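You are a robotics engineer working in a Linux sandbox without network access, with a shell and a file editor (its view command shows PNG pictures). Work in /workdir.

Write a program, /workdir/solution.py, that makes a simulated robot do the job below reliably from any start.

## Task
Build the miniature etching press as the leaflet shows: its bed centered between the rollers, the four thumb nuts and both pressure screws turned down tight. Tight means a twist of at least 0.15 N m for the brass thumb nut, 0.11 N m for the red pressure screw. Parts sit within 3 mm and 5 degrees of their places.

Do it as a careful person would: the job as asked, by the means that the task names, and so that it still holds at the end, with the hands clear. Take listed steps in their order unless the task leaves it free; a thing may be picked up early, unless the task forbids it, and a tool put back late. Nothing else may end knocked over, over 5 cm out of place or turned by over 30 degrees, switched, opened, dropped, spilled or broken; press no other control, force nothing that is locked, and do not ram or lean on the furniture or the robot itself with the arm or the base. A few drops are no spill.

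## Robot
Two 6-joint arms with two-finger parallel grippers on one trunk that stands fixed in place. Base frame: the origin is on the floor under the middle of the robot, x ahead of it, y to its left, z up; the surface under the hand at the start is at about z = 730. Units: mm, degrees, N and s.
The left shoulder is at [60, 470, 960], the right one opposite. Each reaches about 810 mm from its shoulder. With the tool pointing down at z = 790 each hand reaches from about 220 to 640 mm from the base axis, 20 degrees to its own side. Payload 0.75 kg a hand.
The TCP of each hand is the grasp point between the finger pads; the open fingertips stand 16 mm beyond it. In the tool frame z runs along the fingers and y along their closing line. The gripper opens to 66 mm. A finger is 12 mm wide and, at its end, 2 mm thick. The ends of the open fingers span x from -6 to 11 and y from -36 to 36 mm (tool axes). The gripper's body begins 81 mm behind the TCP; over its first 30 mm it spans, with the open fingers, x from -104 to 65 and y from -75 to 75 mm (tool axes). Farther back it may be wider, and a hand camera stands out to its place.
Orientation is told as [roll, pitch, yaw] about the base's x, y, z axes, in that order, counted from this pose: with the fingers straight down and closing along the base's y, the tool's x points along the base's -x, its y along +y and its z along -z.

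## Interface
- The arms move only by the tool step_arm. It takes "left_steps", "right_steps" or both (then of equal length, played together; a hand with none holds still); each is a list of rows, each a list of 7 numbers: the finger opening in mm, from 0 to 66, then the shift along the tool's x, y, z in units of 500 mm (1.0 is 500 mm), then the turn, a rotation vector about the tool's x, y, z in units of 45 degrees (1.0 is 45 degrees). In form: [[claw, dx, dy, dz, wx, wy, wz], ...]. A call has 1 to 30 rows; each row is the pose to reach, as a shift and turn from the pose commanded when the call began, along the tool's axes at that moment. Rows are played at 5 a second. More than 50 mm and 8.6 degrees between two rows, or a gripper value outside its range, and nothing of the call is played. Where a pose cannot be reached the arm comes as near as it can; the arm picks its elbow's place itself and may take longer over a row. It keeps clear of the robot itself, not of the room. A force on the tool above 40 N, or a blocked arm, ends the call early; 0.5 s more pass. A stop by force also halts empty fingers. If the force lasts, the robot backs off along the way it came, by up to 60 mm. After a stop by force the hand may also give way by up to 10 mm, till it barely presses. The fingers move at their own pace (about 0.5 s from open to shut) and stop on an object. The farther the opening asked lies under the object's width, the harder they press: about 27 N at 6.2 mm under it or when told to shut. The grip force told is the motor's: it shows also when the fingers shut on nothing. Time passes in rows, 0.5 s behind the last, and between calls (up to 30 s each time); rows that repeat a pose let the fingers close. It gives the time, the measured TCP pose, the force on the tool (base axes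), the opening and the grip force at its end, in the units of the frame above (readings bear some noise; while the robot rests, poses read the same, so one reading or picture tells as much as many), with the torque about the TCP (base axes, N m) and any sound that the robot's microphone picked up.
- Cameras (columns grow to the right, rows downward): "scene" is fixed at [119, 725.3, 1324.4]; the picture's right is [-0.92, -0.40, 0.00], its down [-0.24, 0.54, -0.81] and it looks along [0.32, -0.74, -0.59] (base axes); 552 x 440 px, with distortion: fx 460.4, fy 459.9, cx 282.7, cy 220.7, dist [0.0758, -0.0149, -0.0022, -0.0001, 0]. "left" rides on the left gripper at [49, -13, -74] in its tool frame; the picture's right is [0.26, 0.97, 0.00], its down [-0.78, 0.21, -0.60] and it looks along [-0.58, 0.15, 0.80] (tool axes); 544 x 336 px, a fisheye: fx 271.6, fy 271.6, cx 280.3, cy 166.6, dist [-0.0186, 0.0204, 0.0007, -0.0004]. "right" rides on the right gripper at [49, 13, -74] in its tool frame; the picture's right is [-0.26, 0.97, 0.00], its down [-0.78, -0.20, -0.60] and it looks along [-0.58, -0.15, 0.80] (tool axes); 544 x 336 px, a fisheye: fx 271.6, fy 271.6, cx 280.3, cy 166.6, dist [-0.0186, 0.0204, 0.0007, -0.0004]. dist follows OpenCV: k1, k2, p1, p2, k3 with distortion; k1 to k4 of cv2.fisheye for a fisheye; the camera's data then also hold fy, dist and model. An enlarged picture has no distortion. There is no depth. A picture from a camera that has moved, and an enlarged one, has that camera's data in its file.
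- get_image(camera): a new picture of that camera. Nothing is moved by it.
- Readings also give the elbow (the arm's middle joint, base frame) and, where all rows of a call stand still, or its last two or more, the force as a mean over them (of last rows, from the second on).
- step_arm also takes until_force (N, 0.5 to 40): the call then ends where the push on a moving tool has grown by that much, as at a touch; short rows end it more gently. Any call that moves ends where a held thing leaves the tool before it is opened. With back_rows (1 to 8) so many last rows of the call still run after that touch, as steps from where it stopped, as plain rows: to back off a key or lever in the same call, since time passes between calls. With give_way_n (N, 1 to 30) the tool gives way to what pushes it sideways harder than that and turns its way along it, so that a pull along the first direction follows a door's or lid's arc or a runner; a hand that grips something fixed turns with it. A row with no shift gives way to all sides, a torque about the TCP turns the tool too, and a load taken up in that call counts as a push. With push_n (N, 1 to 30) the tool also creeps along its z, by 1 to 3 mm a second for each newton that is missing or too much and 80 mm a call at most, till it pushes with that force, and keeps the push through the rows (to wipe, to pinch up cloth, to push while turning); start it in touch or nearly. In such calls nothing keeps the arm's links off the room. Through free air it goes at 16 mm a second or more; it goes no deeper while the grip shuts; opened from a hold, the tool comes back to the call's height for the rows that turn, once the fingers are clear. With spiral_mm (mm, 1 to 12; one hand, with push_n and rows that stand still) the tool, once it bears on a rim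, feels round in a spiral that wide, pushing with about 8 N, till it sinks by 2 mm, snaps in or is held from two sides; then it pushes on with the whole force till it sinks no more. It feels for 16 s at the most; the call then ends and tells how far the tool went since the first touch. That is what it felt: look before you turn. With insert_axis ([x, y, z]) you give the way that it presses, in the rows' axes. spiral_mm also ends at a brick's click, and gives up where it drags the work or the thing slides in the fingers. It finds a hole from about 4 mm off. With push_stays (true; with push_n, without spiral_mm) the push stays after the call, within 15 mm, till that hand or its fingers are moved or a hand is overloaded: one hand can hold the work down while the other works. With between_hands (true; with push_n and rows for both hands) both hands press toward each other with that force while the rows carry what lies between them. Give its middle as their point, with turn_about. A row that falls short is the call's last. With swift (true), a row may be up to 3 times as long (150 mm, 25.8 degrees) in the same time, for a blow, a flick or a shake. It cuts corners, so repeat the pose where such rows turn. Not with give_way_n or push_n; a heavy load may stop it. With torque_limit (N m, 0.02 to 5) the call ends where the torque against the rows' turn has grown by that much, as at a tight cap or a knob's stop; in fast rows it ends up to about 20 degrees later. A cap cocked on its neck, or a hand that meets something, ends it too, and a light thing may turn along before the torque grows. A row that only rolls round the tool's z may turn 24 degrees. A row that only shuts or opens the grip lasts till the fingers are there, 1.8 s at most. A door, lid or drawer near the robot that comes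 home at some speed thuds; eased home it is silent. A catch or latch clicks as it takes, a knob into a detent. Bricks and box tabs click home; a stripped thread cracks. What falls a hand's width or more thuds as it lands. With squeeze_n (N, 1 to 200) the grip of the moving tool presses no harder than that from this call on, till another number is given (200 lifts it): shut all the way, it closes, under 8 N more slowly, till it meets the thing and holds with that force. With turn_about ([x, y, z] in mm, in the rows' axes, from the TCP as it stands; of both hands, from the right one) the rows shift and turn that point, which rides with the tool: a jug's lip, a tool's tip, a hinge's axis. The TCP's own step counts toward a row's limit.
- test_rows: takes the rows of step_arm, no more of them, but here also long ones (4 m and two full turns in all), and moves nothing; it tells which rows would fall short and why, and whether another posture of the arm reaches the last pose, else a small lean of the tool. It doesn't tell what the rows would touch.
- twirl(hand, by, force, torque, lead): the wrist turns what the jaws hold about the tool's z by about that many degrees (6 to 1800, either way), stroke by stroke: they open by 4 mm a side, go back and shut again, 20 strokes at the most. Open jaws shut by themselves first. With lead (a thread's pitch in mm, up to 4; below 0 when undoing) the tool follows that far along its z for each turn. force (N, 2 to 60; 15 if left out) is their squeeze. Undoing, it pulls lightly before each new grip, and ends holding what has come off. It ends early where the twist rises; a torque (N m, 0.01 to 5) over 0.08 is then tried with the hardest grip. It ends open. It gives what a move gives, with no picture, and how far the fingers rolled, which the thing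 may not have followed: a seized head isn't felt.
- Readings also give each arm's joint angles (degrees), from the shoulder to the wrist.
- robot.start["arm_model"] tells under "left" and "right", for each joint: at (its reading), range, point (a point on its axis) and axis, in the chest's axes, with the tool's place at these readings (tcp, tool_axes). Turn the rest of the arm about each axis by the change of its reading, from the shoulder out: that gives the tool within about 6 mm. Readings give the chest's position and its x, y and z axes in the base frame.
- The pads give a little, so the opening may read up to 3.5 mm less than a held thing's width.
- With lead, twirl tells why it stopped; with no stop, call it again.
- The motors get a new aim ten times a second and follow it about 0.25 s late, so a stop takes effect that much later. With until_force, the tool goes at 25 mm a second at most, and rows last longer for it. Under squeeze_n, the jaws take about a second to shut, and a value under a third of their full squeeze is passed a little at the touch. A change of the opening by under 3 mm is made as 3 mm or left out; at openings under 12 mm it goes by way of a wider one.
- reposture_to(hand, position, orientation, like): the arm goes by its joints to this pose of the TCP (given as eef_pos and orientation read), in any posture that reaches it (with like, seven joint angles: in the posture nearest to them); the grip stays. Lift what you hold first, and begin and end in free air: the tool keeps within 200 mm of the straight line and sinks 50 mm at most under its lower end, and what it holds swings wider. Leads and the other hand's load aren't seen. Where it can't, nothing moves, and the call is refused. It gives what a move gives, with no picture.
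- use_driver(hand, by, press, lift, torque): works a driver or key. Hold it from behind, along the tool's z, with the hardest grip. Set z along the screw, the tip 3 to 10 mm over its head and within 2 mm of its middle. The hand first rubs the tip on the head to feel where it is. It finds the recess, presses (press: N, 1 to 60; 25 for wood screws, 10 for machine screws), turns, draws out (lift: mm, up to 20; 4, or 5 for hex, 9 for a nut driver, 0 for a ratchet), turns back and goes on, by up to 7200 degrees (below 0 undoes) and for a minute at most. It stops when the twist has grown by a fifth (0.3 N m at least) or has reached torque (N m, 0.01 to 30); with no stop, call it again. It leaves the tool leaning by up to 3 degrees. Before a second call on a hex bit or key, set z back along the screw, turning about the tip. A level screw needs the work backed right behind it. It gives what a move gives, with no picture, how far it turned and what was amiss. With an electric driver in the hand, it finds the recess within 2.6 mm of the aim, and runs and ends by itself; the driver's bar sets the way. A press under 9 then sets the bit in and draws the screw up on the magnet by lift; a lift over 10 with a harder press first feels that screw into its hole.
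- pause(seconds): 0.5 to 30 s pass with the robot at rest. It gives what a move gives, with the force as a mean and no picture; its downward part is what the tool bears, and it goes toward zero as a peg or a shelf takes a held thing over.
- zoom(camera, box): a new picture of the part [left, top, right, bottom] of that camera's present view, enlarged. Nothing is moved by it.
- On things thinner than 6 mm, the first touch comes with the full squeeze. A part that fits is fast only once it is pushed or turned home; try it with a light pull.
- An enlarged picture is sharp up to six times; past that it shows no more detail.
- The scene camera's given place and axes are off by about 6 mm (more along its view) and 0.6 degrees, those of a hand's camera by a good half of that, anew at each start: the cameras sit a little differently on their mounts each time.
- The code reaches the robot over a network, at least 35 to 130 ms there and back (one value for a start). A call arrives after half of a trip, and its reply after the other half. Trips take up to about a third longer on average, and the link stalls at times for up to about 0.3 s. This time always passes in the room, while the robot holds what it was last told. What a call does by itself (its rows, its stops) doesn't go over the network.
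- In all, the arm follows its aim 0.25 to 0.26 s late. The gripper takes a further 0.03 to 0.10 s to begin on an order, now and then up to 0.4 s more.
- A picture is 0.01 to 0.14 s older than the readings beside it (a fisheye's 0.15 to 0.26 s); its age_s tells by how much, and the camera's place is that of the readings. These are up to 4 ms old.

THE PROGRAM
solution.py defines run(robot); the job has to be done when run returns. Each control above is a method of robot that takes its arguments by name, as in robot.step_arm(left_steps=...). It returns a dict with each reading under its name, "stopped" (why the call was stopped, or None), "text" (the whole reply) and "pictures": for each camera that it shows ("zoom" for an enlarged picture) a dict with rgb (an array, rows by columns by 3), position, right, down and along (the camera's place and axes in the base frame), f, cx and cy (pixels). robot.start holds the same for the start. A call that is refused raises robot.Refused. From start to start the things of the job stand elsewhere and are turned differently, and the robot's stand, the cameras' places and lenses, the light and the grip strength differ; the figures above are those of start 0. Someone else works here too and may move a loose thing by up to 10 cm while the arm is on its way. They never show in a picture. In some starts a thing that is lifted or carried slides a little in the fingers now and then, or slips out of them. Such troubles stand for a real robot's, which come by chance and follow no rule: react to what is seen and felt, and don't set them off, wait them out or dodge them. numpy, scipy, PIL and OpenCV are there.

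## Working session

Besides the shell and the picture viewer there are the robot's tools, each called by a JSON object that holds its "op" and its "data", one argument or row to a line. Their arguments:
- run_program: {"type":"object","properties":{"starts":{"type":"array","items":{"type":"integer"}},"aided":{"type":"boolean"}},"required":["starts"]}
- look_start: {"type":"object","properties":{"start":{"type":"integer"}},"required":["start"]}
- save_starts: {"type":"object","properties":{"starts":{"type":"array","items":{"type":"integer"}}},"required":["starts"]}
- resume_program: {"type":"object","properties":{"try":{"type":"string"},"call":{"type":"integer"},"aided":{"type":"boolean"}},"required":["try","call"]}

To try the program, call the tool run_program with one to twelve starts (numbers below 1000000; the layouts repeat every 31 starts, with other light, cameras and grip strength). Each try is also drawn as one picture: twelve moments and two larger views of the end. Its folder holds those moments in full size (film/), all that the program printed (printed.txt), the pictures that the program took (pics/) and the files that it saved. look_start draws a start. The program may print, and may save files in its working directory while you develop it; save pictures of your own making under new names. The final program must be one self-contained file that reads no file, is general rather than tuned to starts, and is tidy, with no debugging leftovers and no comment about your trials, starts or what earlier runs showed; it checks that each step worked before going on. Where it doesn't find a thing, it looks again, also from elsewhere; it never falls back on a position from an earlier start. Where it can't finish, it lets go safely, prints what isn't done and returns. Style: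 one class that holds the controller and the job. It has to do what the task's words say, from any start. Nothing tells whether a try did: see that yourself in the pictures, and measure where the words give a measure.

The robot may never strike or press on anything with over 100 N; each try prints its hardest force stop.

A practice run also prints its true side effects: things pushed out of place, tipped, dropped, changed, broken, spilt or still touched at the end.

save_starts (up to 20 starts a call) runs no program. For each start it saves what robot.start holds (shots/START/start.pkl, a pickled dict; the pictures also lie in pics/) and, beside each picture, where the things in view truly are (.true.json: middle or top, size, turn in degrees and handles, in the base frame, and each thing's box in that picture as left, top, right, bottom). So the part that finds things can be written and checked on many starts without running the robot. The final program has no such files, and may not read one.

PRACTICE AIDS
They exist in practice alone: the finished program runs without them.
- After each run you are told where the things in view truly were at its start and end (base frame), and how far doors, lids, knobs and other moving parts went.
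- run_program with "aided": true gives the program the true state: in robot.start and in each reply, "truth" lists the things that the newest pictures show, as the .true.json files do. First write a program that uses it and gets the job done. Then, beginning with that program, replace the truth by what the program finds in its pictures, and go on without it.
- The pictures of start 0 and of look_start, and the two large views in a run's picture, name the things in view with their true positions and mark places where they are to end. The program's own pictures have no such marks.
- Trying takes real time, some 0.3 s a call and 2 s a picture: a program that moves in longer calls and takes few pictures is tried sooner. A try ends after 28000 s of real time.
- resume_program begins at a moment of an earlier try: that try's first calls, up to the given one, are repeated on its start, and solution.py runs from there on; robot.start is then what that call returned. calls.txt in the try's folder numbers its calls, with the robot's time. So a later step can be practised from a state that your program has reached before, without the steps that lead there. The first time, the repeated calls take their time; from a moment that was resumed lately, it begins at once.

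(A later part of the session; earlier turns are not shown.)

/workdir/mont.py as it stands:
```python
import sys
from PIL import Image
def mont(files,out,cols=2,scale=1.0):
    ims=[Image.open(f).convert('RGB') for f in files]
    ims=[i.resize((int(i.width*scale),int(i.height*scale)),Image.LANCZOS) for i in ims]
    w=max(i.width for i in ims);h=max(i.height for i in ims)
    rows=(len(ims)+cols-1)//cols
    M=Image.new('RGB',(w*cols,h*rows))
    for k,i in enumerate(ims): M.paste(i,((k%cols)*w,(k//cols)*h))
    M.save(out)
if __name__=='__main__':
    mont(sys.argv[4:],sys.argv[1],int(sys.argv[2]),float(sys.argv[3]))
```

View /workdir/pics/a.png

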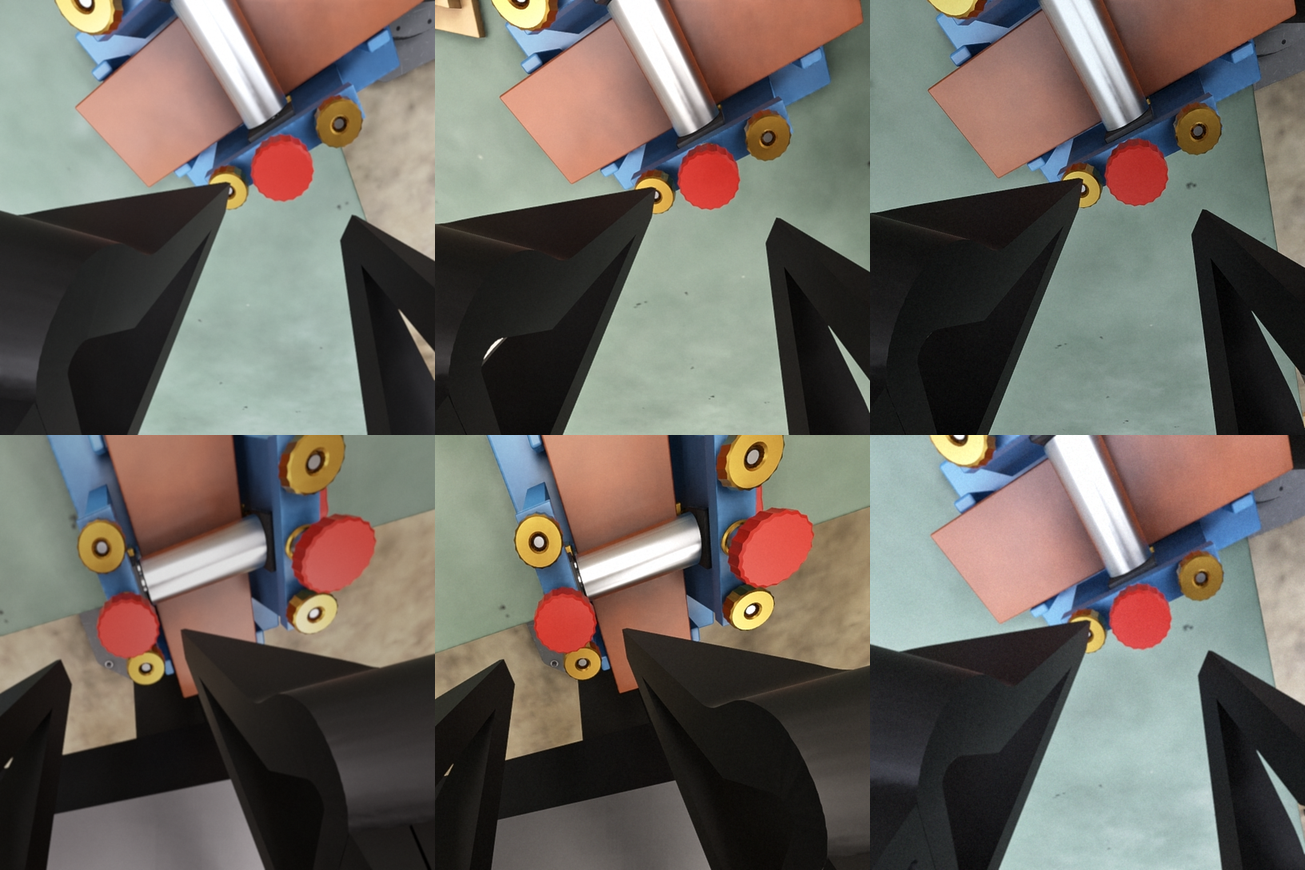

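{"op": "run_program", "data": {
  "starts": [229,230,231,232,233,234,235,269,270,272,276,278]
}}

```text
start 229: the program ran to its end; ended at 1901 s after 1178 calls; force stops 0; side effects: none; picture: runs/074_start229/film.png
truly, at the start (base frame, mm): handwheel roller middle [445.0, -213.0, 755.0], turned -106.0 degrees; miniature press bed middle [440.0, 131.0, 734.0], turned 79.0 degrees; plain steel roller middle [513.0, -222.0, 755.0], turned -106.0 degrees; brass lower bearing middle [238.0, -39.0, 739.0], turned 57.0 degrees; black upper bearing middle [526.0, 234.0, 741.0], turned 110.0 degrees; press bridge middle [655.0, 303.0, 736.0], turned 73.0 degrees; brass lower bearing middle [271.0, 84.0, 739.0], turned -20.0 degrees; black upper bearing middle [450.0, 285.0, 741.0], turned 51.0 degrees; press bridge middle [316.0, 212.0, 736.0], turned 86.0 degrees; brass thumb nut middle [284.0, -121.0, 737.0], turned -82.0 degrees; brass thumb nut middle [219.0, -87.0, 737.0], turned 15.0 degrees; red pressure screw middle [451.0, -373.0, 758.0], turned -75.0 degrees; brass thumb nut middle [371.0, -185.0, 737.0], turned -57.0 degrees; brass thumb nut middle [314.0, -246.0, 737.0], turned 39.0 degrees; red pressure screw middle [464.0, -424.0, 758.0], turned -75.0 degrees; screw block middle [458.0, -399.0, 741.0], turned -75.0 degrees
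truly, at the end (base frame, mm): handwheel roller middle [310.0, -33.0, 760.0], turned -93.0 degrees; miniature press bed middle [311.0, -23.0, 777.0], turned 86.0 degrees; plain steel roller middle [311.0, -22.0, 794.0], turned -94.0 degrees; brass lower bearing middle [308.0, -64.0, 757.0], turned -93.0 degrees; press bridge middle [314.0, 18.0, 818.0], turned 87.0 degrees; brass lower bearing middle [313.0, 19.0, 757.0], turned 87.0 degrees; black upper bearing middle [314.0, 19.0, 797.0], turned 86.0 degrees; press bridge middle [308.0, -64.0, 818.0], turned 87.0 degrees; brass thumb nut middle [343.0, 17.0, 829.0], turned 53.0 degrees; brass thumb nut middle [278.0, -63.0, 829.0], turned 140.0 degrees; red pressure screw middle [314.0, 18.0, 831.0], turned 174.0 degrees; brass thumb nut middle [283.0, 21.0, 829.0], turned -160.0 degrees; brass thumb nut middle [338.0, -66.0, 829.0], turned 97.0 degrees; red pressure screw middle [308.0, -64.0, 831.0], turned 11.0 degrees; screw block middle [458.0, -399.0, 741.0], turned -75.0 degrees; roller rest middle [482.0, -211.0, 743.0], turned -106.0 degrees
Setback: there is no room for the fingers.
Setback: stopped in row 1 (right hand): the held thing left the tool; the commanded pose is now the measured one.
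Setback: a pose was out of reach.
Setback: stopped in row 8 (left hand): the held thing left the tool; the commanded pose is now the measured one.
Setback: no bridge can be found.

start 230: the program ran to its end; ended at 1759 s after 1062 calls; force stops 0; side effects: none; picture: runs/074_start230/film.png
truly, at the start (base frame, mm): handwheel roller middle [459.0, -204.0, 755.0], turned -81.0 degrees; miniature press bed middle [440.0, 115.0, 734.0], turned -90.0 degrees; plain steel roller middle [525.0, -183.0, 755.0], turned -81.0 degrees; brass lower bearing middle [374.0, 266.0, 739.0], turned 42.0 degrees; black upper bearing middle [447.0, 375.0, 741.0], turned 12.0 degrees; press bridge middle [323.0, 229.0, 736.0], turned 12.0 degrees; brass lower bearing middle [546.0, -9.0, 739.0], turned -133.0 degrees; black upper bearing middle [554.0, 221.0, 741.0], turned 172.0 degrees; press bridge middle [270.0, 90.0, 736.0], turned 87.0 degrees; brass thumb nut middle [224.0, -71.0, 737.0], turned -78.0 degrees; brass thumb nut middle [305.0, -124.0, 737.0], turned -121.0 degrees; red pressure screw middle [475.0, -340.0, 758.0], turned -53.0 degrees; brass thumb nut middle [236.0, -123.0, 737.0], turned -121.0 degrees; brass thumb nut middle [366.0, -371.0, 737.0], turned -116.0 degrees; red pressure screw middle [506.0, -382.0, 758.0], turned -53.0 degrees; miniature press frame middle [415.0, -20.0, 782.0], turned -90.0 degrees
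truly, at the end (base frame, mm): handwheel roller middle [309.0, -30.0, 760.0], turned -92.0 degrees; miniature press bed middle [309.0, -21.0, 777.0], turned -92.0 degrees; plain steel roller middle [309.0, -20.0, 794.0], turned -92.0 degrees; brass lower bearing middle [307.0, -63.0, 757.0], turned 87.0 degrees; black upper bearing middle [311.0, 21.0, 797.0], turned 88.0 degrees; press bridge middle [307.0, -63.0, 818.0], turned 88.0 degrees; brass lower bearing middle [310.0, 21.0, 757.0], turned -92.0 degrees; black upper bearing middle [307.0, -63.0, 797.0], turned -92.0 degrees; press bridge middle [311.0, 21.0, 818.0], turned -92.0 degrees; brass thumb nut middle [337.0, -64.0, 829.0], turned 0.0 degrees; brass thumb nut middle [340.0, 20.0, 829.0], turned 16.0 degrees; red pressure screw middle [311.0, 21.0, 831.0], turned -168.0 degrees; brass thumb nut middle [280.0, 23.0, 829.0], turned 0.0 degrees; brass thumb nut middle [277.0, -61.0, 829.0], turned -82.0 degrees; red pressure screw middle [307.0, -63.0, 831.0], turned 30.0 degrees; screw block middle [490.0, -361.0, 741.0], turned -53.0 degrees
Setback: the thumb nut is not where it was.
Setback: stopped in row 8 (left hand): the held thing left the tool; the commanded pose is now the measured one.

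start 231: the program ran to its end; ended at 3116 s after 1935 calls; force stops 0; side effects: none; picture: runs/074_start231/film.png
truly, at the start (base frame, mm): handwheel roller middle [415.0, -108.0, 755.0], turned -93.0 degrees; miniature press bed middle [449.0, 260.0, 734.0], turned -97.0 degrees; plain steel roller middle [484.0, -102.0, 755.0], turned -93.0 degrees; brass lower bearing middle [562.0, -19.0, 739.0], turned 61.0 degrees; black upper bearing middle [243.0, 203.0, 741.0], turned -141.0 degrees; press bridge middle [429.0, 444.0, 736.0], turned -27.0 degrees; brass lower bearing middle [720.0, 297.0, 739.0], turned 130.0 degrees; black upper bearing middle [234.0, 18.0, 741.0], turned -31.0 degrees; press bridge middle [295.0, 360.0, 736.0], turned 140.0 degrees; brass thumb nut middle [272.0, -37.0, 737.0], turned -81.0 degrees; brass thumb nut middle [293.0, -107.0, 737.0], turned 19.0 degrees; red pressure screw middle [473.0, -229.0, 758.0], turned -65.0 degrees; brass thumb nut middle [354.0, -192.0, 737.0], turned -59.0 degrees; brass thumb nut middle [222.0, -96.0, 737.0], turned -86.0 degrees; red pressure screw middle [495.0, -276.0, 758.0], turned -65.0 degrees; miniature press frame middle [415.0, 80.0, 782.0], turned -90.0 degrees
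truly, at the end (base frame, mm): handwheel roller middle [312.0, 46.0, 760.0], turned -86.0 degrees; miniature press bed middle [311.0, 57.0, 777.0], turned -85.0 degrees; plain steel roller middle [311.0, 57.0, 794.0], turned -85.0 degrees; black upper bearing middle [308.0, 99.0, 797.0], turned 95.0 degrees; press bridge middle [308.0, 99.0, 818.0], turned -85.0 degrees; brass lower bearing middle [308.0, 99.0, 757.0], turned -85.0 degrees; black upper bearing middle [314.0, 15.0, 797.0], turned 95.0 degrees; press bridge middle [314.0, 15.0, 818.0], turned 94.0 degrees; brass thumb nut middle [337.0, 101.0, 829.0], turned 112.0 degrees; brass thumb nut middle [284.0, 13.0, 829.0], turned 17.0 degrees; red pressure screw middle [308.0, 99.0, 831.0], turned -38.0 degrees; brass thumb nut middle [344.0, 18.0, 829.0], turned 10.0 degrees; brass thumb nut middle [278.0, 97.0, 829.0], turned 117.0 degrees; red pressure screw middle [314.0, 15.0, 831.0], turned -1.0 degrees; screw block middle [485.0, -254.0, 741.0], turned -64.0 degrees; roller rest middle [449.0, -98.0, 743.0], turned -93.0 degrees
Setback: there is no room for the fingers.
Setback: stopped in row 9 (left hand): the held thing left the tool; the commanded pose is now the measured one.
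Setback: a pose was out of reach.
Setback: no upper bearing can be taken.
Setback: a pose was out of reach.
Setback: stopped in row 17 (left hand): the held thing left the tool; the commanded pose is now the measured one.

start 232: the program ran to its end; ended at 1803 s after 1124 calls; force stops 0; side effects: none; picture: runs/074_start232/film.png
truly, at the start (base frame, mm): handwheel roller middle [503.0, -116.0, 755.0], turned -78.0 degrees; miniature press bed middle [416.0, 201.0, 734.0], turned -88.0 degrees; plain steel roller middle [567.0, -93.0, 755.0], turned -78.0 degrees; brass lower bearing middle [689.0, 288.0, 739.0], turned 81.0 degrees; black upper bearing middle [295.0, 69.0, 741.0], turned 52.0 degrees; press bridge middle [446.0, 274.0, 736.0], turned -74.0 degrees; brass lower bearing middle [415.0, 399.0, 739.0], turned -142.0 degrees; black upper bearing middle [277.0, 241.0, 741.0], turned -57.0 degrees; press bridge middle [672.0, 417.0, 736.0], turned -94.0 degrees; brass thumb nut middle [263.0, 4.0, 737.0], turned -114.0 degrees; brass thumb nut middle [420.0, -42.0, 737.0], turned -127.0 degrees; red pressure screw middle [543.0, -246.0, 758.0], turned -104.0 degrees; brass thumb nut middle [415.0, -181.0, 737.0], turned -78.0 degrees; brass thumb nut middle [364.0, -134.0, 737.0], turned -63.0 degrees; red pressure screw middle [530.0, -297.0, 758.0], turned -104.0 degrees; miniature press frame middle [465.0, 80.0, 782.0], turned -90.0 degrees
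truly, at the end (base frame, mm): handwheel roller middle [316.0, -29.0, 760.0], turned -86.0 degrees; miniature press bed middle [315.0, -18.0, 777.0], turned -86.0 degrees; plain steel roller middle [316.0, -19.0, 794.0], turned -86.0 degrees; brass lower bearing middle [312.0, 23.0, 757.0], turned -86.0 degrees; black upper bearing middle [313.0, 24.0, 797.0], turned 94.0 degrees; press bridge middle [318.0, -60.0, 818.0], turned -86.0 degrees; brass lower bearing middle [318.0, -60.0, 757.0], turned -86.0 degrees; black upper bearing middle [319.0, -60.0, 797.0], turned 94.0 degrees; press bridge middle [312.0, 24.0, 818.0], turned -86.0 degrees; brass thumb nut middle [349.0, -58.0, 829.0], turned -50.0 degrees; brass thumb nut middle [289.0, -62.0, 829.0], turned -86.0 degrees; red pressure screw middle [312.0, 24.0, 831.0], turned 141.0 degrees; brass thumb nut middle [283.0, 22.0, 829.0], turned -163.0 degrees; brass thumb nut middle [343.0, 26.0, 829.0], turned 99.0 degrees; red pressure screw middle [318.0, -60.0, 831.0], turned -26.0 degrees; screw block middle [538.0, -272.0, 741.0], turned -105.0 degrees
Setback: there is no room for the fingers.
Setback: the lower bearing is not where it was.

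start 233: the program ran to its end; ended at 1756 s after 1095 calls; force stops 0; side effects: none; picture: runs/074_start233/film.png
truly, at the start (base frame, mm): handwheel roller middle [495.0, -195.0, 755.0], turned -77.0 degrees; miniature press bed middle [563.0, 165.0, 734.0], turned 33.0 degrees; plain steel roller middle [559.0, -170.0, 755.0], turned -77.0 degrees; brass lower bearing middle [361.0, -58.0, 739.0], turned 11.0 degrees; black upper bearing middle [638.0, 311.0, 741.0], turned -79.0 degrees; press bridge middle [385.0, -110.0, 736.0], turned 97.0 degrees; brass lower bearing middle [442.0, 264.0, 739.0], turned 7.0 degrees; black upper bearing middle [443.0, 132.0, 741.0], turned -60.0 degrees; press bridge middle [490.0, 380.0, 736.0], turned 67.0 degrees; brass thumb nut middle [318.0, -47.0, 737.0], turned -127.0 degrees; brass thumb nut middle [389.0, -151.0, 737.0], turned -95.0 degrees; red pressure screw middle [481.0, -336.0, 758.0], turned -96.0 degrees; brass thumb nut middle [319.0, -191.0, 737.0], turned -87.0 degrees; brass thumb nut middle [414.0, -208.0, 737.0], turned -118.0 degrees; red pressure screw middle [475.0, -388.0, 758.0], turned -96.0 degrees; miniature press frame middle [515.0, -20.0, 782.0], turned -90.0 degrees
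truly, at the end (base frame, mm): handwheel roller middle [307.0, -27.0, 758.0], turned -90.0 degrees; miniature press bed middle [308.0, -18.0, 776.0], turned 90.0 degrees; plain steel roller middle [306.0, -18.0, 792.0], turned -90.0 degrees; brass lower bearing middle [307.0, -59.0, 756.0], turned -90.0 degrees; black upper bearing middle [306.0, 25.0, 796.0], turned -90.0 degrees; press bridge middle [306.0, -59.0, 817.0], turned 90.0 degrees; brass lower bearing middle [307.0, 25.0, 756.0], turned 90.0 degrees; black upper bearing middle [306.0, -59.0, 796.0], turned -90.0 degrees; press bridge middle [306.0, 25.0, 817.0], turned 90.0 degrees; brass thumb nut middle [336.0, -59.0, 828.0], turned -73.0 degrees; brass thumb nut middle [336.0, 25.0, 828.0], turned 53.0 degrees; red pressure screw middle [305.0, 25.0, 830.0], turned 156.0 degrees; brass thumb nut middle [276.0, 25.0, 827.0], turned 175.0 degrees; brass thumb nut middle [276.0, -59.0, 827.0], turned -101.0 degrees; red pressure screw middle [306.0, -59.0, 830.0], turned -25.0 degrees; screw block middle [478.0, -362.0, 741.0], turned -96.0 degrees

start 234: the program ran to its end; ended at 2055 s after 1301 calls; force stops 0; side effects: none; picture: runs/074_start234/film.png
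truly, at the start (base frame, mm): handwheel roller middle [513.0, -171.0, 755.0], turned -90.0 degrees; miniature press bed middle [535.0, 159.0, 734.0], turned -91.0 degrees; plain steel roller middle [581.0, -161.0, 755.0], turned -90.0 degrees; brass lower bearing middle [658.0, 261.0, 739.0], turned 102.0 degrees; black upper bearing middle [594.0, 2.0, 741.0], turned 168.0 degrees; press bridge middle [528.0, 291.0, 736.0], turned 85.0 degrees; brass lower bearing middle [391.0, 267.0, 739.0], turned 175.0 degrees; black upper bearing middle [332.0, 78.0, 741.0], turned 12.0 degrees; press bridge middle [346.0, 354.0, 736.0], turned -85.0 degrees; brass thumb nut middle [289.0, -74.0, 737.0], turned -62.0 degrees; brass thumb nut middle [361.0, -157.0, 737.0], turned -106.0 degrees; red pressure screw middle [451.0, -321.0, 758.0], turned -103.0 degrees; brass thumb nut middle [270.0, -185.0, 737.0], turned 24.0 degrees; brass thumb nut middle [365.0, -249.0, 737.0], turned -122.0 degrees; red pressure screw middle [440.0, -372.0, 758.0], turned -103.0 degrees; miniature press frame middle [465.0, 30.0, 782.0], turned -90.0 degrees
truly, at the end (base frame, mm): handwheel roller middle [317.0, -24.0, 760.0], turned -85.0 degrees; miniature press bed middle [317.0, -15.0, 777.0], turned -85.0 degrees; plain steel roller middle [316.0, -14.0, 794.0], turned -85.0 degrees; brass lower bearing middle [313.0, 28.0, 757.0], turned 95.0 degrees; black upper bearing middle [313.0, 28.0, 797.0], turned 95.0 degrees; press bridge middle [320.0, -56.0, 818.0], turned 95.0 degrees; black upper bearing middle [320.0, -56.0, 797.0], turned 96.0 degrees; press bridge middle [313.0, 28.0, 818.0], turned -86.0 degrees; brass thumb nut middle [343.0, 30.0, 829.0], turned 83.0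 degrees; red pressure screw middle [313.0, 28.0, 831.0], turned 157.0 degrees; brass thumb nut middle [283.0, 25.0, 829.0], turned -87.0 degrees; brass thumb nut middle [350.0, -53.0, 829.0], turned -31.0 degrees; red pressure screw middle [320.0, -56.0, 831.0], turned -26.0 degrees; screw block middle [446.0, -347.0, 741.0], turned -103.0 degrees; roller rest middle [544.0, -160.0, 743.0], turned -90.0 degrees
Setback: the thumb nut is not where it was.
Setback: the plain roller isn't down in its place.
Setback: stopped in row 4 (right hand): the held thing left the tool; the commanded pose is now the measured one.

start 235: the program ran to its end; ended at 1668 s after 1023 calls; force stops 0; side effects: none; picture: runs/074_start235/film.png
truly, at the start (base frame, mm): handwheel roller middle [449.0, -106.0, 755.0], turned -63.0 degrees; miniature press bed middle [414.0, 252.0, 734.0], turned -101.0 degrees; plain steel roller middle [505.0, -66.0, 755.0], turned -63.0 degrees; brass lower bearing middle [335.0, 377.0, 739.0], turned -129.0 degrees; black upper bearing middle [275.0, 174.0, 741.0], turned -155.0 degrees; press bridge middle [620.0, 395.0, 736.0], turned -75.0 degrees; brass lower bearing middle [551.0, 291.0, 739.0], turned -5.0 degrees; black upper bearing middle [416.0, 485.0, 741.0], turned 173.0 degrees; press bridge middle [439.0, 373.0, 736.0], turned -135.0 degrees; brass thumb nut middle [306.0, -47.0, 737.0], turned -120.0 degrees; brass thumb nut middle [215.0, -85.0, 737.0], turned -94.0 degrees; red pressure screw middle [452.0, -254.0, 758.0], turned -76.0 degrees; brass thumb nut middle [345.0, -137.0, 737.0], turned -108.0 degrees; brass thumb nut middle [351.0, -201.0, 737.0], turned -59.0 degrees; red pressure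 screw middle [464.0, -305.0, 758.0], turned -76.0 degrees; miniature press frame middle [415.0, 80.0, 782.0], turned -90.0 degrees
truly, at the end (base frame, mm): handwheel roller middle [310.0, 48.0, 760.0], turned -85.0 degrees; miniature press bed middle [308.0, 58.0, 777.0], turned -85.0 degrees; plain steel roller middle [309.0, 57.0, 794.0], turned -85.0 degrees; brass lower bearing middle [306.0, 100.0, 757.0], turned -85.0 degrees; black upper bearing middle [313.0, 16.0, 797.0], turned -85.0 degrees; press bridge middle [306.0, 99.0, 818.0], turned -85.0 degrees; brass lower bearing middle [313.0, 16.0, 757.0], turned 95.0 degrees; black upper bearing middle [305.0, 99.0, 797.0], turned 95.0 degrees; press bridge middle [313.0, 16.0, 818.0], turned -85.0 degrees; brass thumb nut middle [335.0, 102.0, 829.0], turned 91.0 degrees; brass thumb nut middle [275.0, 97.0, 829.0], turned 98.0 degrees; red pressure screw middle [306.0, 99.0, 831.0], turned -58.0 degrees; brass thumb nut middle [283.0, 13.0, 829.0], turned -99.0 degrees; brass thumb nut middle [343.0, 19.0, 829.0], turned 10.0 degrees; red pressure screw middle [313.0, 16.0, 831.0], turned 3.0 degrees; screw block middle [458.0, -280.0, 741.0], turned -77.0 degrees
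Setback: there is no room for the fingers.
Setback: stopped in row 8 (left hand): the held thing left the tool; the commanded pose is now the measured one.

start 269: the program ran to its end; ended at 2138 s after 1336 calls; force stops 0; side effects: none; picture: runs/074_start269/film.png
truly, at the start (base frame, mm): handwheel roller middle [445.0, -156.0, 755.0], turned -90.0 degrees; miniature press bed middle [427.0, 219.0, 734.0], turned -105.0 degrees; plain steel roller middle [513.0, -147.0, 755.0], turned -90.0 degrees; brass lower bearing middle [415.0, -55.0, 739.0], turned -78.0 degrees; black upper bearing middle [531.0, 437.0, 741.0], turned -170.0 degrees; press bridge middle [273.0, 245.0, 736.0], turned -40.0 degrees; brass lower bearing middle [563.0, 346.0, 739.0], turned -170.0 degrees; black upper bearing middle [472.0, 441.0, 741.0], turned -6.0 degrees; press bridge middle [430.0, 351.0, 736.0], turned -166.0 degrees; brass thumb nut middle [255.0, -25.0, 737.0], turned 99.0 degrees; brass thumb nut middle [249.0, -90.0, 737.0], turned -60.0 degrees; red pressure screw middle [389.0, -205.0, 739.0], turned -48.0 degrees; brass thumb nut middle [308.0, -144.0, 737.0], turned -56.0 degrees; brass thumb nut middle [243.0, -141.0, 737.0], turned -42.0 degrees; red pressure screw middle [488.0, -320.0, 758.0], turned -80.0 degrees; miniature press frame middle [415.0, 80.0, 782.0], turned -90.0 degrees
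truly, at the end (base frame, mm): handwheel roller middle [324.0, -24.0, 760.0], turned -85.0 degrees; miniature press bed middle [324.0, -15.0, 777.0], turned -85.0 degrees; plain steel roller middle [324.0, -14.0, 794.0], turned -85.0 degrees; brass lower bearing middle [327.0, -56.0, 757.0], turned -85.0 degrees; black upper bearing middle [327.0, -56.0, 797.0], turned 96.0 degrees; press bridge middle [327.0, -57.0, 818.0], turned 95.0 degrees; brass lower bearing middle [320.0, 27.0, 757.0], turned -84.0 degrees; black upper bearing middle [320.0, 27.0, 797.0], turned -85.0 degrees; press bridge middle [320.0, 27.0, 818.0], turned -85.0 degrees; brass thumb nut middle [290.0, 25.0, 829.0], turned -85.0 degrees; brass thumb nut middle [357.0, -54.0, 829.0], turned 25.0 degrees; red pressure screw middle [320.0, 27.0, 831.0], turned -76.0 degrees; brass thumb nut middle [350.0, 30.0, 829.0], turned 155.0 degrees; brass thumb nut middle [297.0, -59.0, 829.0], turned -156.0 degrees; red pressure screw middle [327.0, -57.0, 831.0], turned -1.0 degrees; screw block middle [485.0, -295.0, 741.0], turned -79.0 degrees
Setback: there is no room for the fingers.
Setback: there is no room for the fingers.
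Setback: there is no room for the fingers.
Setback: stopped in row 7 (right hand): the held thing left the tool; the commanded pose is now the measured one.
Setback: there is no room for the fingers.
Setback: there is no room for the fingers.

start 270: the program ran to its end; ended at 1912 s after 1204 calls; force stops 0; side effects: none; picture: runs/074_start270/film.png
truly, at the start (base frame, mm): handwheel roller middle [373.0, -98.0, 755.0], turned -79.0 degrees; miniature press bed middle [401.0, 193.0, 734.0], turned -90.0 degrees; plain steel roller middle [438.0, -74.0, 755.0], turned -79.0 degrees; brass lower bearing middle [553.0, 251.0, 739.0], turned 65.0 degrees; black upper bearing middle [258.0, 264.0, 741.0], turned -133.0 degrees; press bridge middle [290.0, 355.0, 736.0], turned -60.0 degrees; brass lower bearing middle [538.0, 53.0, 739.0], turned 3.0 degrees; black upper bearing middle [502.0, 384.0, 741.0], turned 148.0 degrees; press bridge middle [420.0, 383.0, 736.0], turned 56.0 degrees; brass thumb nut middle [234.0, 71.0, 737.0], turned -95.0 degrees; brass thumb nut middle [291.0, -47.0, 737.0], turned 3.0 degrees; red pressure screw middle [479.0, -230.0, 758.0], turned -58.0 degrees; brass thumb nut middle [221.0, -41.0, 737.0], turned -92.0 degrees; brass thumb nut middle [283.0, -252.0, 737.0], turned -71.0 degrees; red pressure screw middle [507.0, -274.0, 758.0], turned -58.0 degrees; roller rest middle [404.0, -79.0, 743.0], turned -79.0 degrees
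truly, at the end (base frame, mm): handwheel roller middle [309.0, 40.0, 760.0], turned -86.0 degrees; miniature press bed middle [308.0, 49.0, 777.0], turned -86.0 degrees; plain steel roller middle [309.0, 49.0, 794.0], turned -86.0 degrees; press bridge middle [312.0, 6.0, 818.0], turned -86.0 degrees; brass lower bearing middle [306.0, 91.0, 757.0], turned -86.0 degrees; black upper bearing middle [306.0, 90.0, 797.0], turned 94.0 degrees; press bridge middle [307.0, 90.0, 818.0], turned 94.0 degrees; brass thumb nut middle [282.0, 5.0, 829.0], turned 165.0 degrees; brass thumb nut middle [336.0, 93.0, 829.0], turned 174.0 degrees; red pressure screw middle [307.0, 90.0, 831.0], turned -48.0 degrees; brass thumb nut middle [276.0, 89.0, 829.0], turned 111.0 degrees; brass thumb nut middle [342.0, 9.0, 829.0], turned -1.0 degrees; red pressure screw middle [312.0, 6.0, 831.0], turned 16.0 degrees; screw block middle [493.0, -252.0, 741.0], turned -58.0 degrees; roller rest middle [403.0, -79.0, 743.0], turned -78.0 degrees; miniature press frame middle [309.0, 49.0, 782.0], turned -86.0 degrees
Setback: there is no room for the fingers.
Setback: the thumb nut is not where it was.
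Setback: there is no room for the fingers.
Setback: there is no room for the fingers.
Setback: there is no room for the fingers.
Setback: there is no room for the fingers.
Setback: there is no room for the fingers.

start 272: the program ran to its end; ended at 2240 s after 1338 calls; force stops 0; side effects: none; picture: runs/074_start272/film.png
truly, at the start (base frame, mm): handwheel roller middle [627.0, -179.0, 755.0], turned -67.0 degrees; miniature press bed middle [550.0, 184.0, 734.0], turned -87.0 degrees; plain steel roller middle [685.0, -143.0, 755.0], turned -67.0 degrees; brass lower bearing middle [668.0, 251.0, 739.0], turned -118.0 degrees; black upper bearing middle [714.0, 363.0, 741.0], turned -88.0 degrees; press bridge middle [414.0, 99.0, 736.0], turned 23.0 degrees; brass lower bearing middle [465.0, 265.0, 739.0], turned -158.0 degrees; black upper bearing middle [647.0, 355.0, 741.0], turned -139.0 degrees; press bridge middle [395.0, 18.0, 736.0], turned 73.0 degrees; brass thumb nut middle [422.0, -81.0, 737.0], turned -151.0 degrees; brass thumb nut middle [369.0, -38.0, 737.0], turned -92.0 degrees; red pressure screw middle [553.0, -320.0, 758.0], turned -114.0 degrees; brass thumb nut middle [507.0, -85.0, 737.0], turned -67.0 degrees; brass thumb nut middle [495.0, -185.0, 737.0], turned -93.0 degrees; red pressure screw middle [533.0, -367.0, 758.0], turned -114.0 degrees; miniature press frame middle [565.0, 30.0, 782.0], turned -90.0 degrees
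truly, at the end (base frame, mm): handwheel roller middle [359.0, 18.0, 759.0], turned -86.0 degrees; miniature press bed middle [358.0, 28.0, 776.0], turned -85.0 degrees; plain steel roller middle [358.0, 27.0, 792.0], turned -86.0 degrees; brass lower bearing middle [356.0, 70.0, 756.0], turned 94.0 degrees; black upper bearing middle [355.0, 70.0, 796.0], turned 94.0 degrees; press bridge middle [354.0, 69.0, 817.0], turned 94.0 degrees; brass lower bearing middle [362.0, -14.0, 756.0], turned 94.0 degrees; black upper bearing middle [361.0, -14.0, 796.0], turned -86.0 degrees; press bridge middle [361.0, -14.0, 817.0], turned 94.0 degrees; brass thumb nut middle [384.0, 72.0, 828.0], turned -127.0 degrees; brass thumb nut middle [391.0, -11.0, 828.0], turned -40.0 degrees; red pressure screw middle [354.0, 69.0, 830.0], turned -80.0 degrees; brass thumb nut middle [325.0, 68.0, 827.0], turned -107.0 degrees; brass thumb nut middle [331.0, -16.0, 827.0], turned -73.0 degrees; red pressure screw middle [360.0, -14.0, 830.0], turned -35.0 degrees; screw block middle [543.0, -343.0, 741.0], turned -114.0 degrees
Setback: the fingers met something.
Setback: the plain roller is out of reach.
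Setback: the thumb nut is not where it was.

start 276: the program ran to its end; ended at 1787 s after 1078 calls; force stops 0; side effects: none; picture: runs/074_start276/film.png
truly, at the start (base frame, mm): handwheel roller middle [563.0, -208.0, 755.0], turned -108.0 degrees; miniature press bed middle [617.0, 95.0, 734.0], turned -91.0 degrees; plain steel roller middle [631.0, -220.0, 755.0], turned -108.0 degrees; brass lower bearing middle [432.0, -64.0, 739.0], turned 52.0 degrees; black upper bearing middle [681.0, 186.0, 741.0], turned -7.0 degrees; press bridge middle [544.0, 301.0, 736.0], turned 144.0 degrees; brass lower bearing middle [390.0, 168.0, 739.0], turned 159.0 degrees; black upper bearing middle [610.0, 266.0, 741.0], turned -120.0 degrees; press bridge middle [508.0, 178.0, 736.0], turned 105.0 degrees; brass thumb nut middle [456.0, -112.0, 737.0], turned -102.0 degrees; brass thumb nut middle [490.0, -182.0, 737.0], turned 19.0 degrees; red pressure screw middle [627.0, -343.0, 758.0], turned -102.0 degrees; brass thumb nut middle [403.0, -149.0, 737.0], turned -105.0 degrees; brass thumb nut middle [378.0, -204.0, 737.0], turned -73.0 degrees; red pressure screw middle [615.0, -394.0, 758.0], turned -102.0 degrees; miniature press frame middle [565.0, -20.0, 782.0], turned -90.0 degrees
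truly, at the end (base frame, mm): handwheel roller middle [350.0, 6.0, 758.0], turned -91.0 degrees; miniature press bed middle [349.0, 16.0, 776.0], turned 89.0 degrees; plain steel roller middle [349.0, 15.0, 792.0], turned -91.0 degrees; brass lower bearing middle [350.0, -27.0, 755.0], turned 89.0 degrees; black upper bearing middle [350.0, 57.0, 796.0], turned -91.0 degrees; press bridge middle [349.0, 58.0, 817.0], turned 89.0 degrees; brass lower bearing middle [351.0, 57.0, 755.0], turned -91.0 degrees; black upper bearing middle [349.0, -27.0, 796.0], turned -91.0 degrees; press bridge middle [348.0, -26.0, 817.0], turned 89.0 degrees; brass thumb nut middle [380.0, 57.0, 828.0], turned -68.0 degrees; brass thumb nut middle [319.0, -26.0, 827.0], turned 35.0 degrees; red pressure screw middle [349.0, 58.0, 830.0], turned -94.0 degrees; brass thumb nut middle [320.0, 58.0, 827.0], turned -132.0 degrees; brass thumb nut middle [379.0, -27.0, 828.0], turned -8.0 degrees; red pressure screw middle [348.0, -26.0, 830.0], turned 28.0 degrees; screw block middle [621.0, -368.0, 741.0], turned -102.0 degrees
Setback: the bed is not where it was.
Setback: the bed is out of reach.
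Setback: the plain roller isn't down in its place.

start 278: the program ran to its end; ended at 1989 s after 1212 calls; force stops 0; side effects: none; picture: runs/074_start278/film.png
truly, at the start (base frame, mm): handwheel roller middle [569.0, -90.0, 755.0], turned -91.0 degrees; miniature press bed middle [483.0, 301.0, 734.0], turned -59.0 degrees; plain steel roller middle [637.0, -81.0, 755.0], turned -91.0 degrees; brass lower bearing middle [528.0, 417.0, 739.0], turned -101.0 degrees; black upper bearing middle [351.0, 354.0, 741.0], turned -2.0 degrees; press bridge middle [434.0, 527.0, 736.0], turned 89.0 degrees; brass lower bearing middle [618.0, 264.0, 739.0], turned -164.0 degrees; black upper bearing middle [369.0, 452.0, 741.0], turned 92.0 degrees; press bridge middle [639.0, 367.0, 736.0], turned 54.0 degrees; brass thumb nut middle [495.0, -33.0, 737.0], turned -102.0 degrees; brass thumb nut middle [481.0, 28.0, 737.0], turned -121.0 degrees; red pressure screw middle [516.0, -103.0, 739.0], turned 114.0 degrees; brass thumb nut middle [371.0, -121.0, 737.0], turned 76.0 degrees; brass thumb nut middle [438.0, -44.0, 737.0], turned -169.0 degrees; red pressure screw middle [495.0, -296.0, 739.0], turned 75.0 degrees; screw block middle [485.0, -136.0, 741.0], turned -84.0 degrees
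truly, at the end (base frame, mm): handwheel roller middle [333.0, -31.0, 759.0], turned -83.0 degrees; miniature press bed middle [333.0, -20.0, 776.0], turned -83.0 degrees; plain steel roller middle [331.0, -21.0, 793.0], turned -83.0 degrees; brass lower bearing middle [327.0, 21.0, 756.0], turned -83.0 degrees; black upper bearing middle [336.0, -62.0, 796.0], turned -83.0 degrees; press bridge middle [326.0, 22.0, 817.0], turned 97.0 degrees; brass lower bearing middle [337.0, -62.0, 756.0], turned -83.0 degrees; black upper bearing middle [327.0, 21.0, 796.0], turned 97.0 degrees; press bridge middle [336.0, -61.0, 817.0], turned 96.0 degrees; brass thumb nut middle [306.0, -65.0, 827.0], turned -93.0 degrees; brass thumb nut middle [356.0, 25.0, 828.0], turned 161.0 degrees; red pressure screw middle [326.0, 22.0, 830.0], turned 30.0 degrees; brass thumb nut middle [297.0, 18.0, 827.0], turned -50.0 degrees; brass thumb nut middle [366.0, -58.0, 828.0], turned -40.0 degrees; red pressure screw middle [335.0, -61.0, 830.0], turned 46.0 degrees; screw block middle [487.0, -136.0, 741.0], turned -82.0 degrees
Setback: the plain roller isn't down in its place.
Setback: there is no room for the fingers.
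```

```bash
cd /workdir; for r in 229 231 234 270; do ls runs/074_start$r/pics/*zoom*.png | sort -V | tail -2 | head -1; done > /tmp/l.txt; python3 mont.py pics/a.png 2 0.9 $(cat /tmp/l.txt)
for d in runs/07[234]_start*; do cmp -s $d/solution.py solution.py || echo differs $d; done
echo tries with slips: $(grep -l -E 'held thing left|has slipped' runs/07[234]_start*/printed.txt | wc -l)
cat runs/07[234]_start*/printed.txt | sed -E 's/in row [0-9]+ \((left|right) hand\)//; s/the (bridge|bed|thumb nut|upper bearing|lower bearing|plain roller) /the X /' | sort | uniq -c | sort -rn
grep -c '^class ' solution.py; grep -n -E 'open\(|pickle|imwrite|truth|time\.|print\(' solution.py; grep -n '#' solution.py | cut -c1-150
```

```text
tries with slips: 16
     24 Setback: there is no room for the fingers.
     21 Setback: stopped : the held thing left the tool; the commanded pose is now the measured one.
     16 Setback: the X is not where it was.
     11 Setback: the X isn't down in its place.
      3 Setback: the X is out of reach.
      3 Setback: no bridge can be found.
      3 Setback: a pose was out of reach.
      1 Setback: the grasp missed.
      1 Setback: the fingers met something.
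      1 Setback: no upper bearing can be taken.
1
2073:                print('Setback: %s.' % error)
2101:            print('Stopped: %s. Not done: %s.' % (error, '; '.join(step[0] for step in steps)))
2107:                print('The %s hand is not clear: %s.' % (arm.name, error))
19:# ---------------------------------------------------------------- poses
98:# ---------------------------------------------------------------- the arms' links
132:# ---------------------------------------------------------------- shapes made of convex pieces
334:# The sorts of things. area: of its patch of colour in mm^2; middle: of that patch; alike: turns that leave it the same;
335:# rests: the ways it can lie, the usual one first; grasps: for putting it in place, the first also for turning it down;
336:# handles: only for moving it about;
337:# pinch: how far under its width the fingers shut to spin it; tight: the twist that it needs in N m.
470:# ---------------------------------------------------------------- pictures (points are in the camera's axes)
677:# ---------------------------------------------------------------- the robot and the job
702:        # What the joints' readings are off by, for both arms, then the frame's x, y and turn.
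710:    # ------------------------------------------------------------ readings and motion
888:    # ------------------------------------------------------------ looking
1338:    # ------------------------------------------------------------ choosing grasps
1437:    # ------------------------------------------------------------ taking and letting go
1595:    # ------------------------------------------------------------ bringing the frame into reach
1736:    # ------------------------------------------------------------ putting parts in place
1940:    # ------------------------------------------------------------ turning nuts and screws down
2044:    # ------------------------------------------------------------ the job
```

View /workdir/pics/a.png

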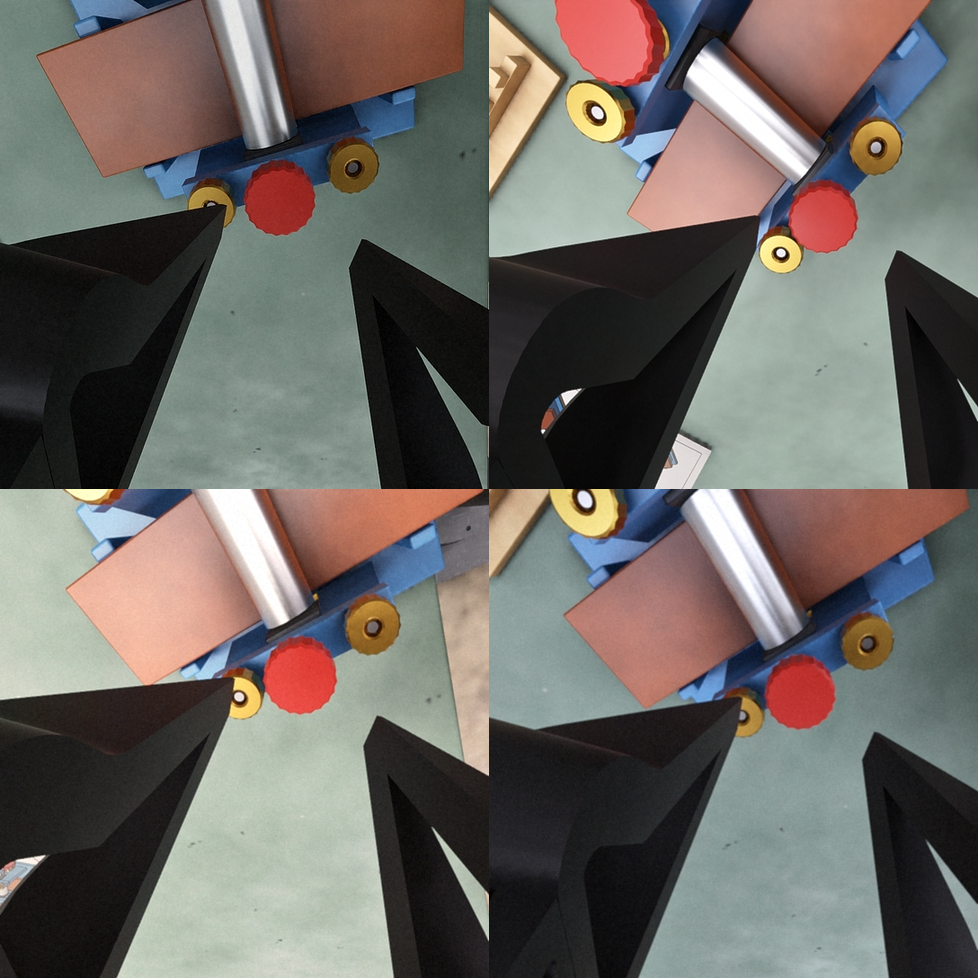

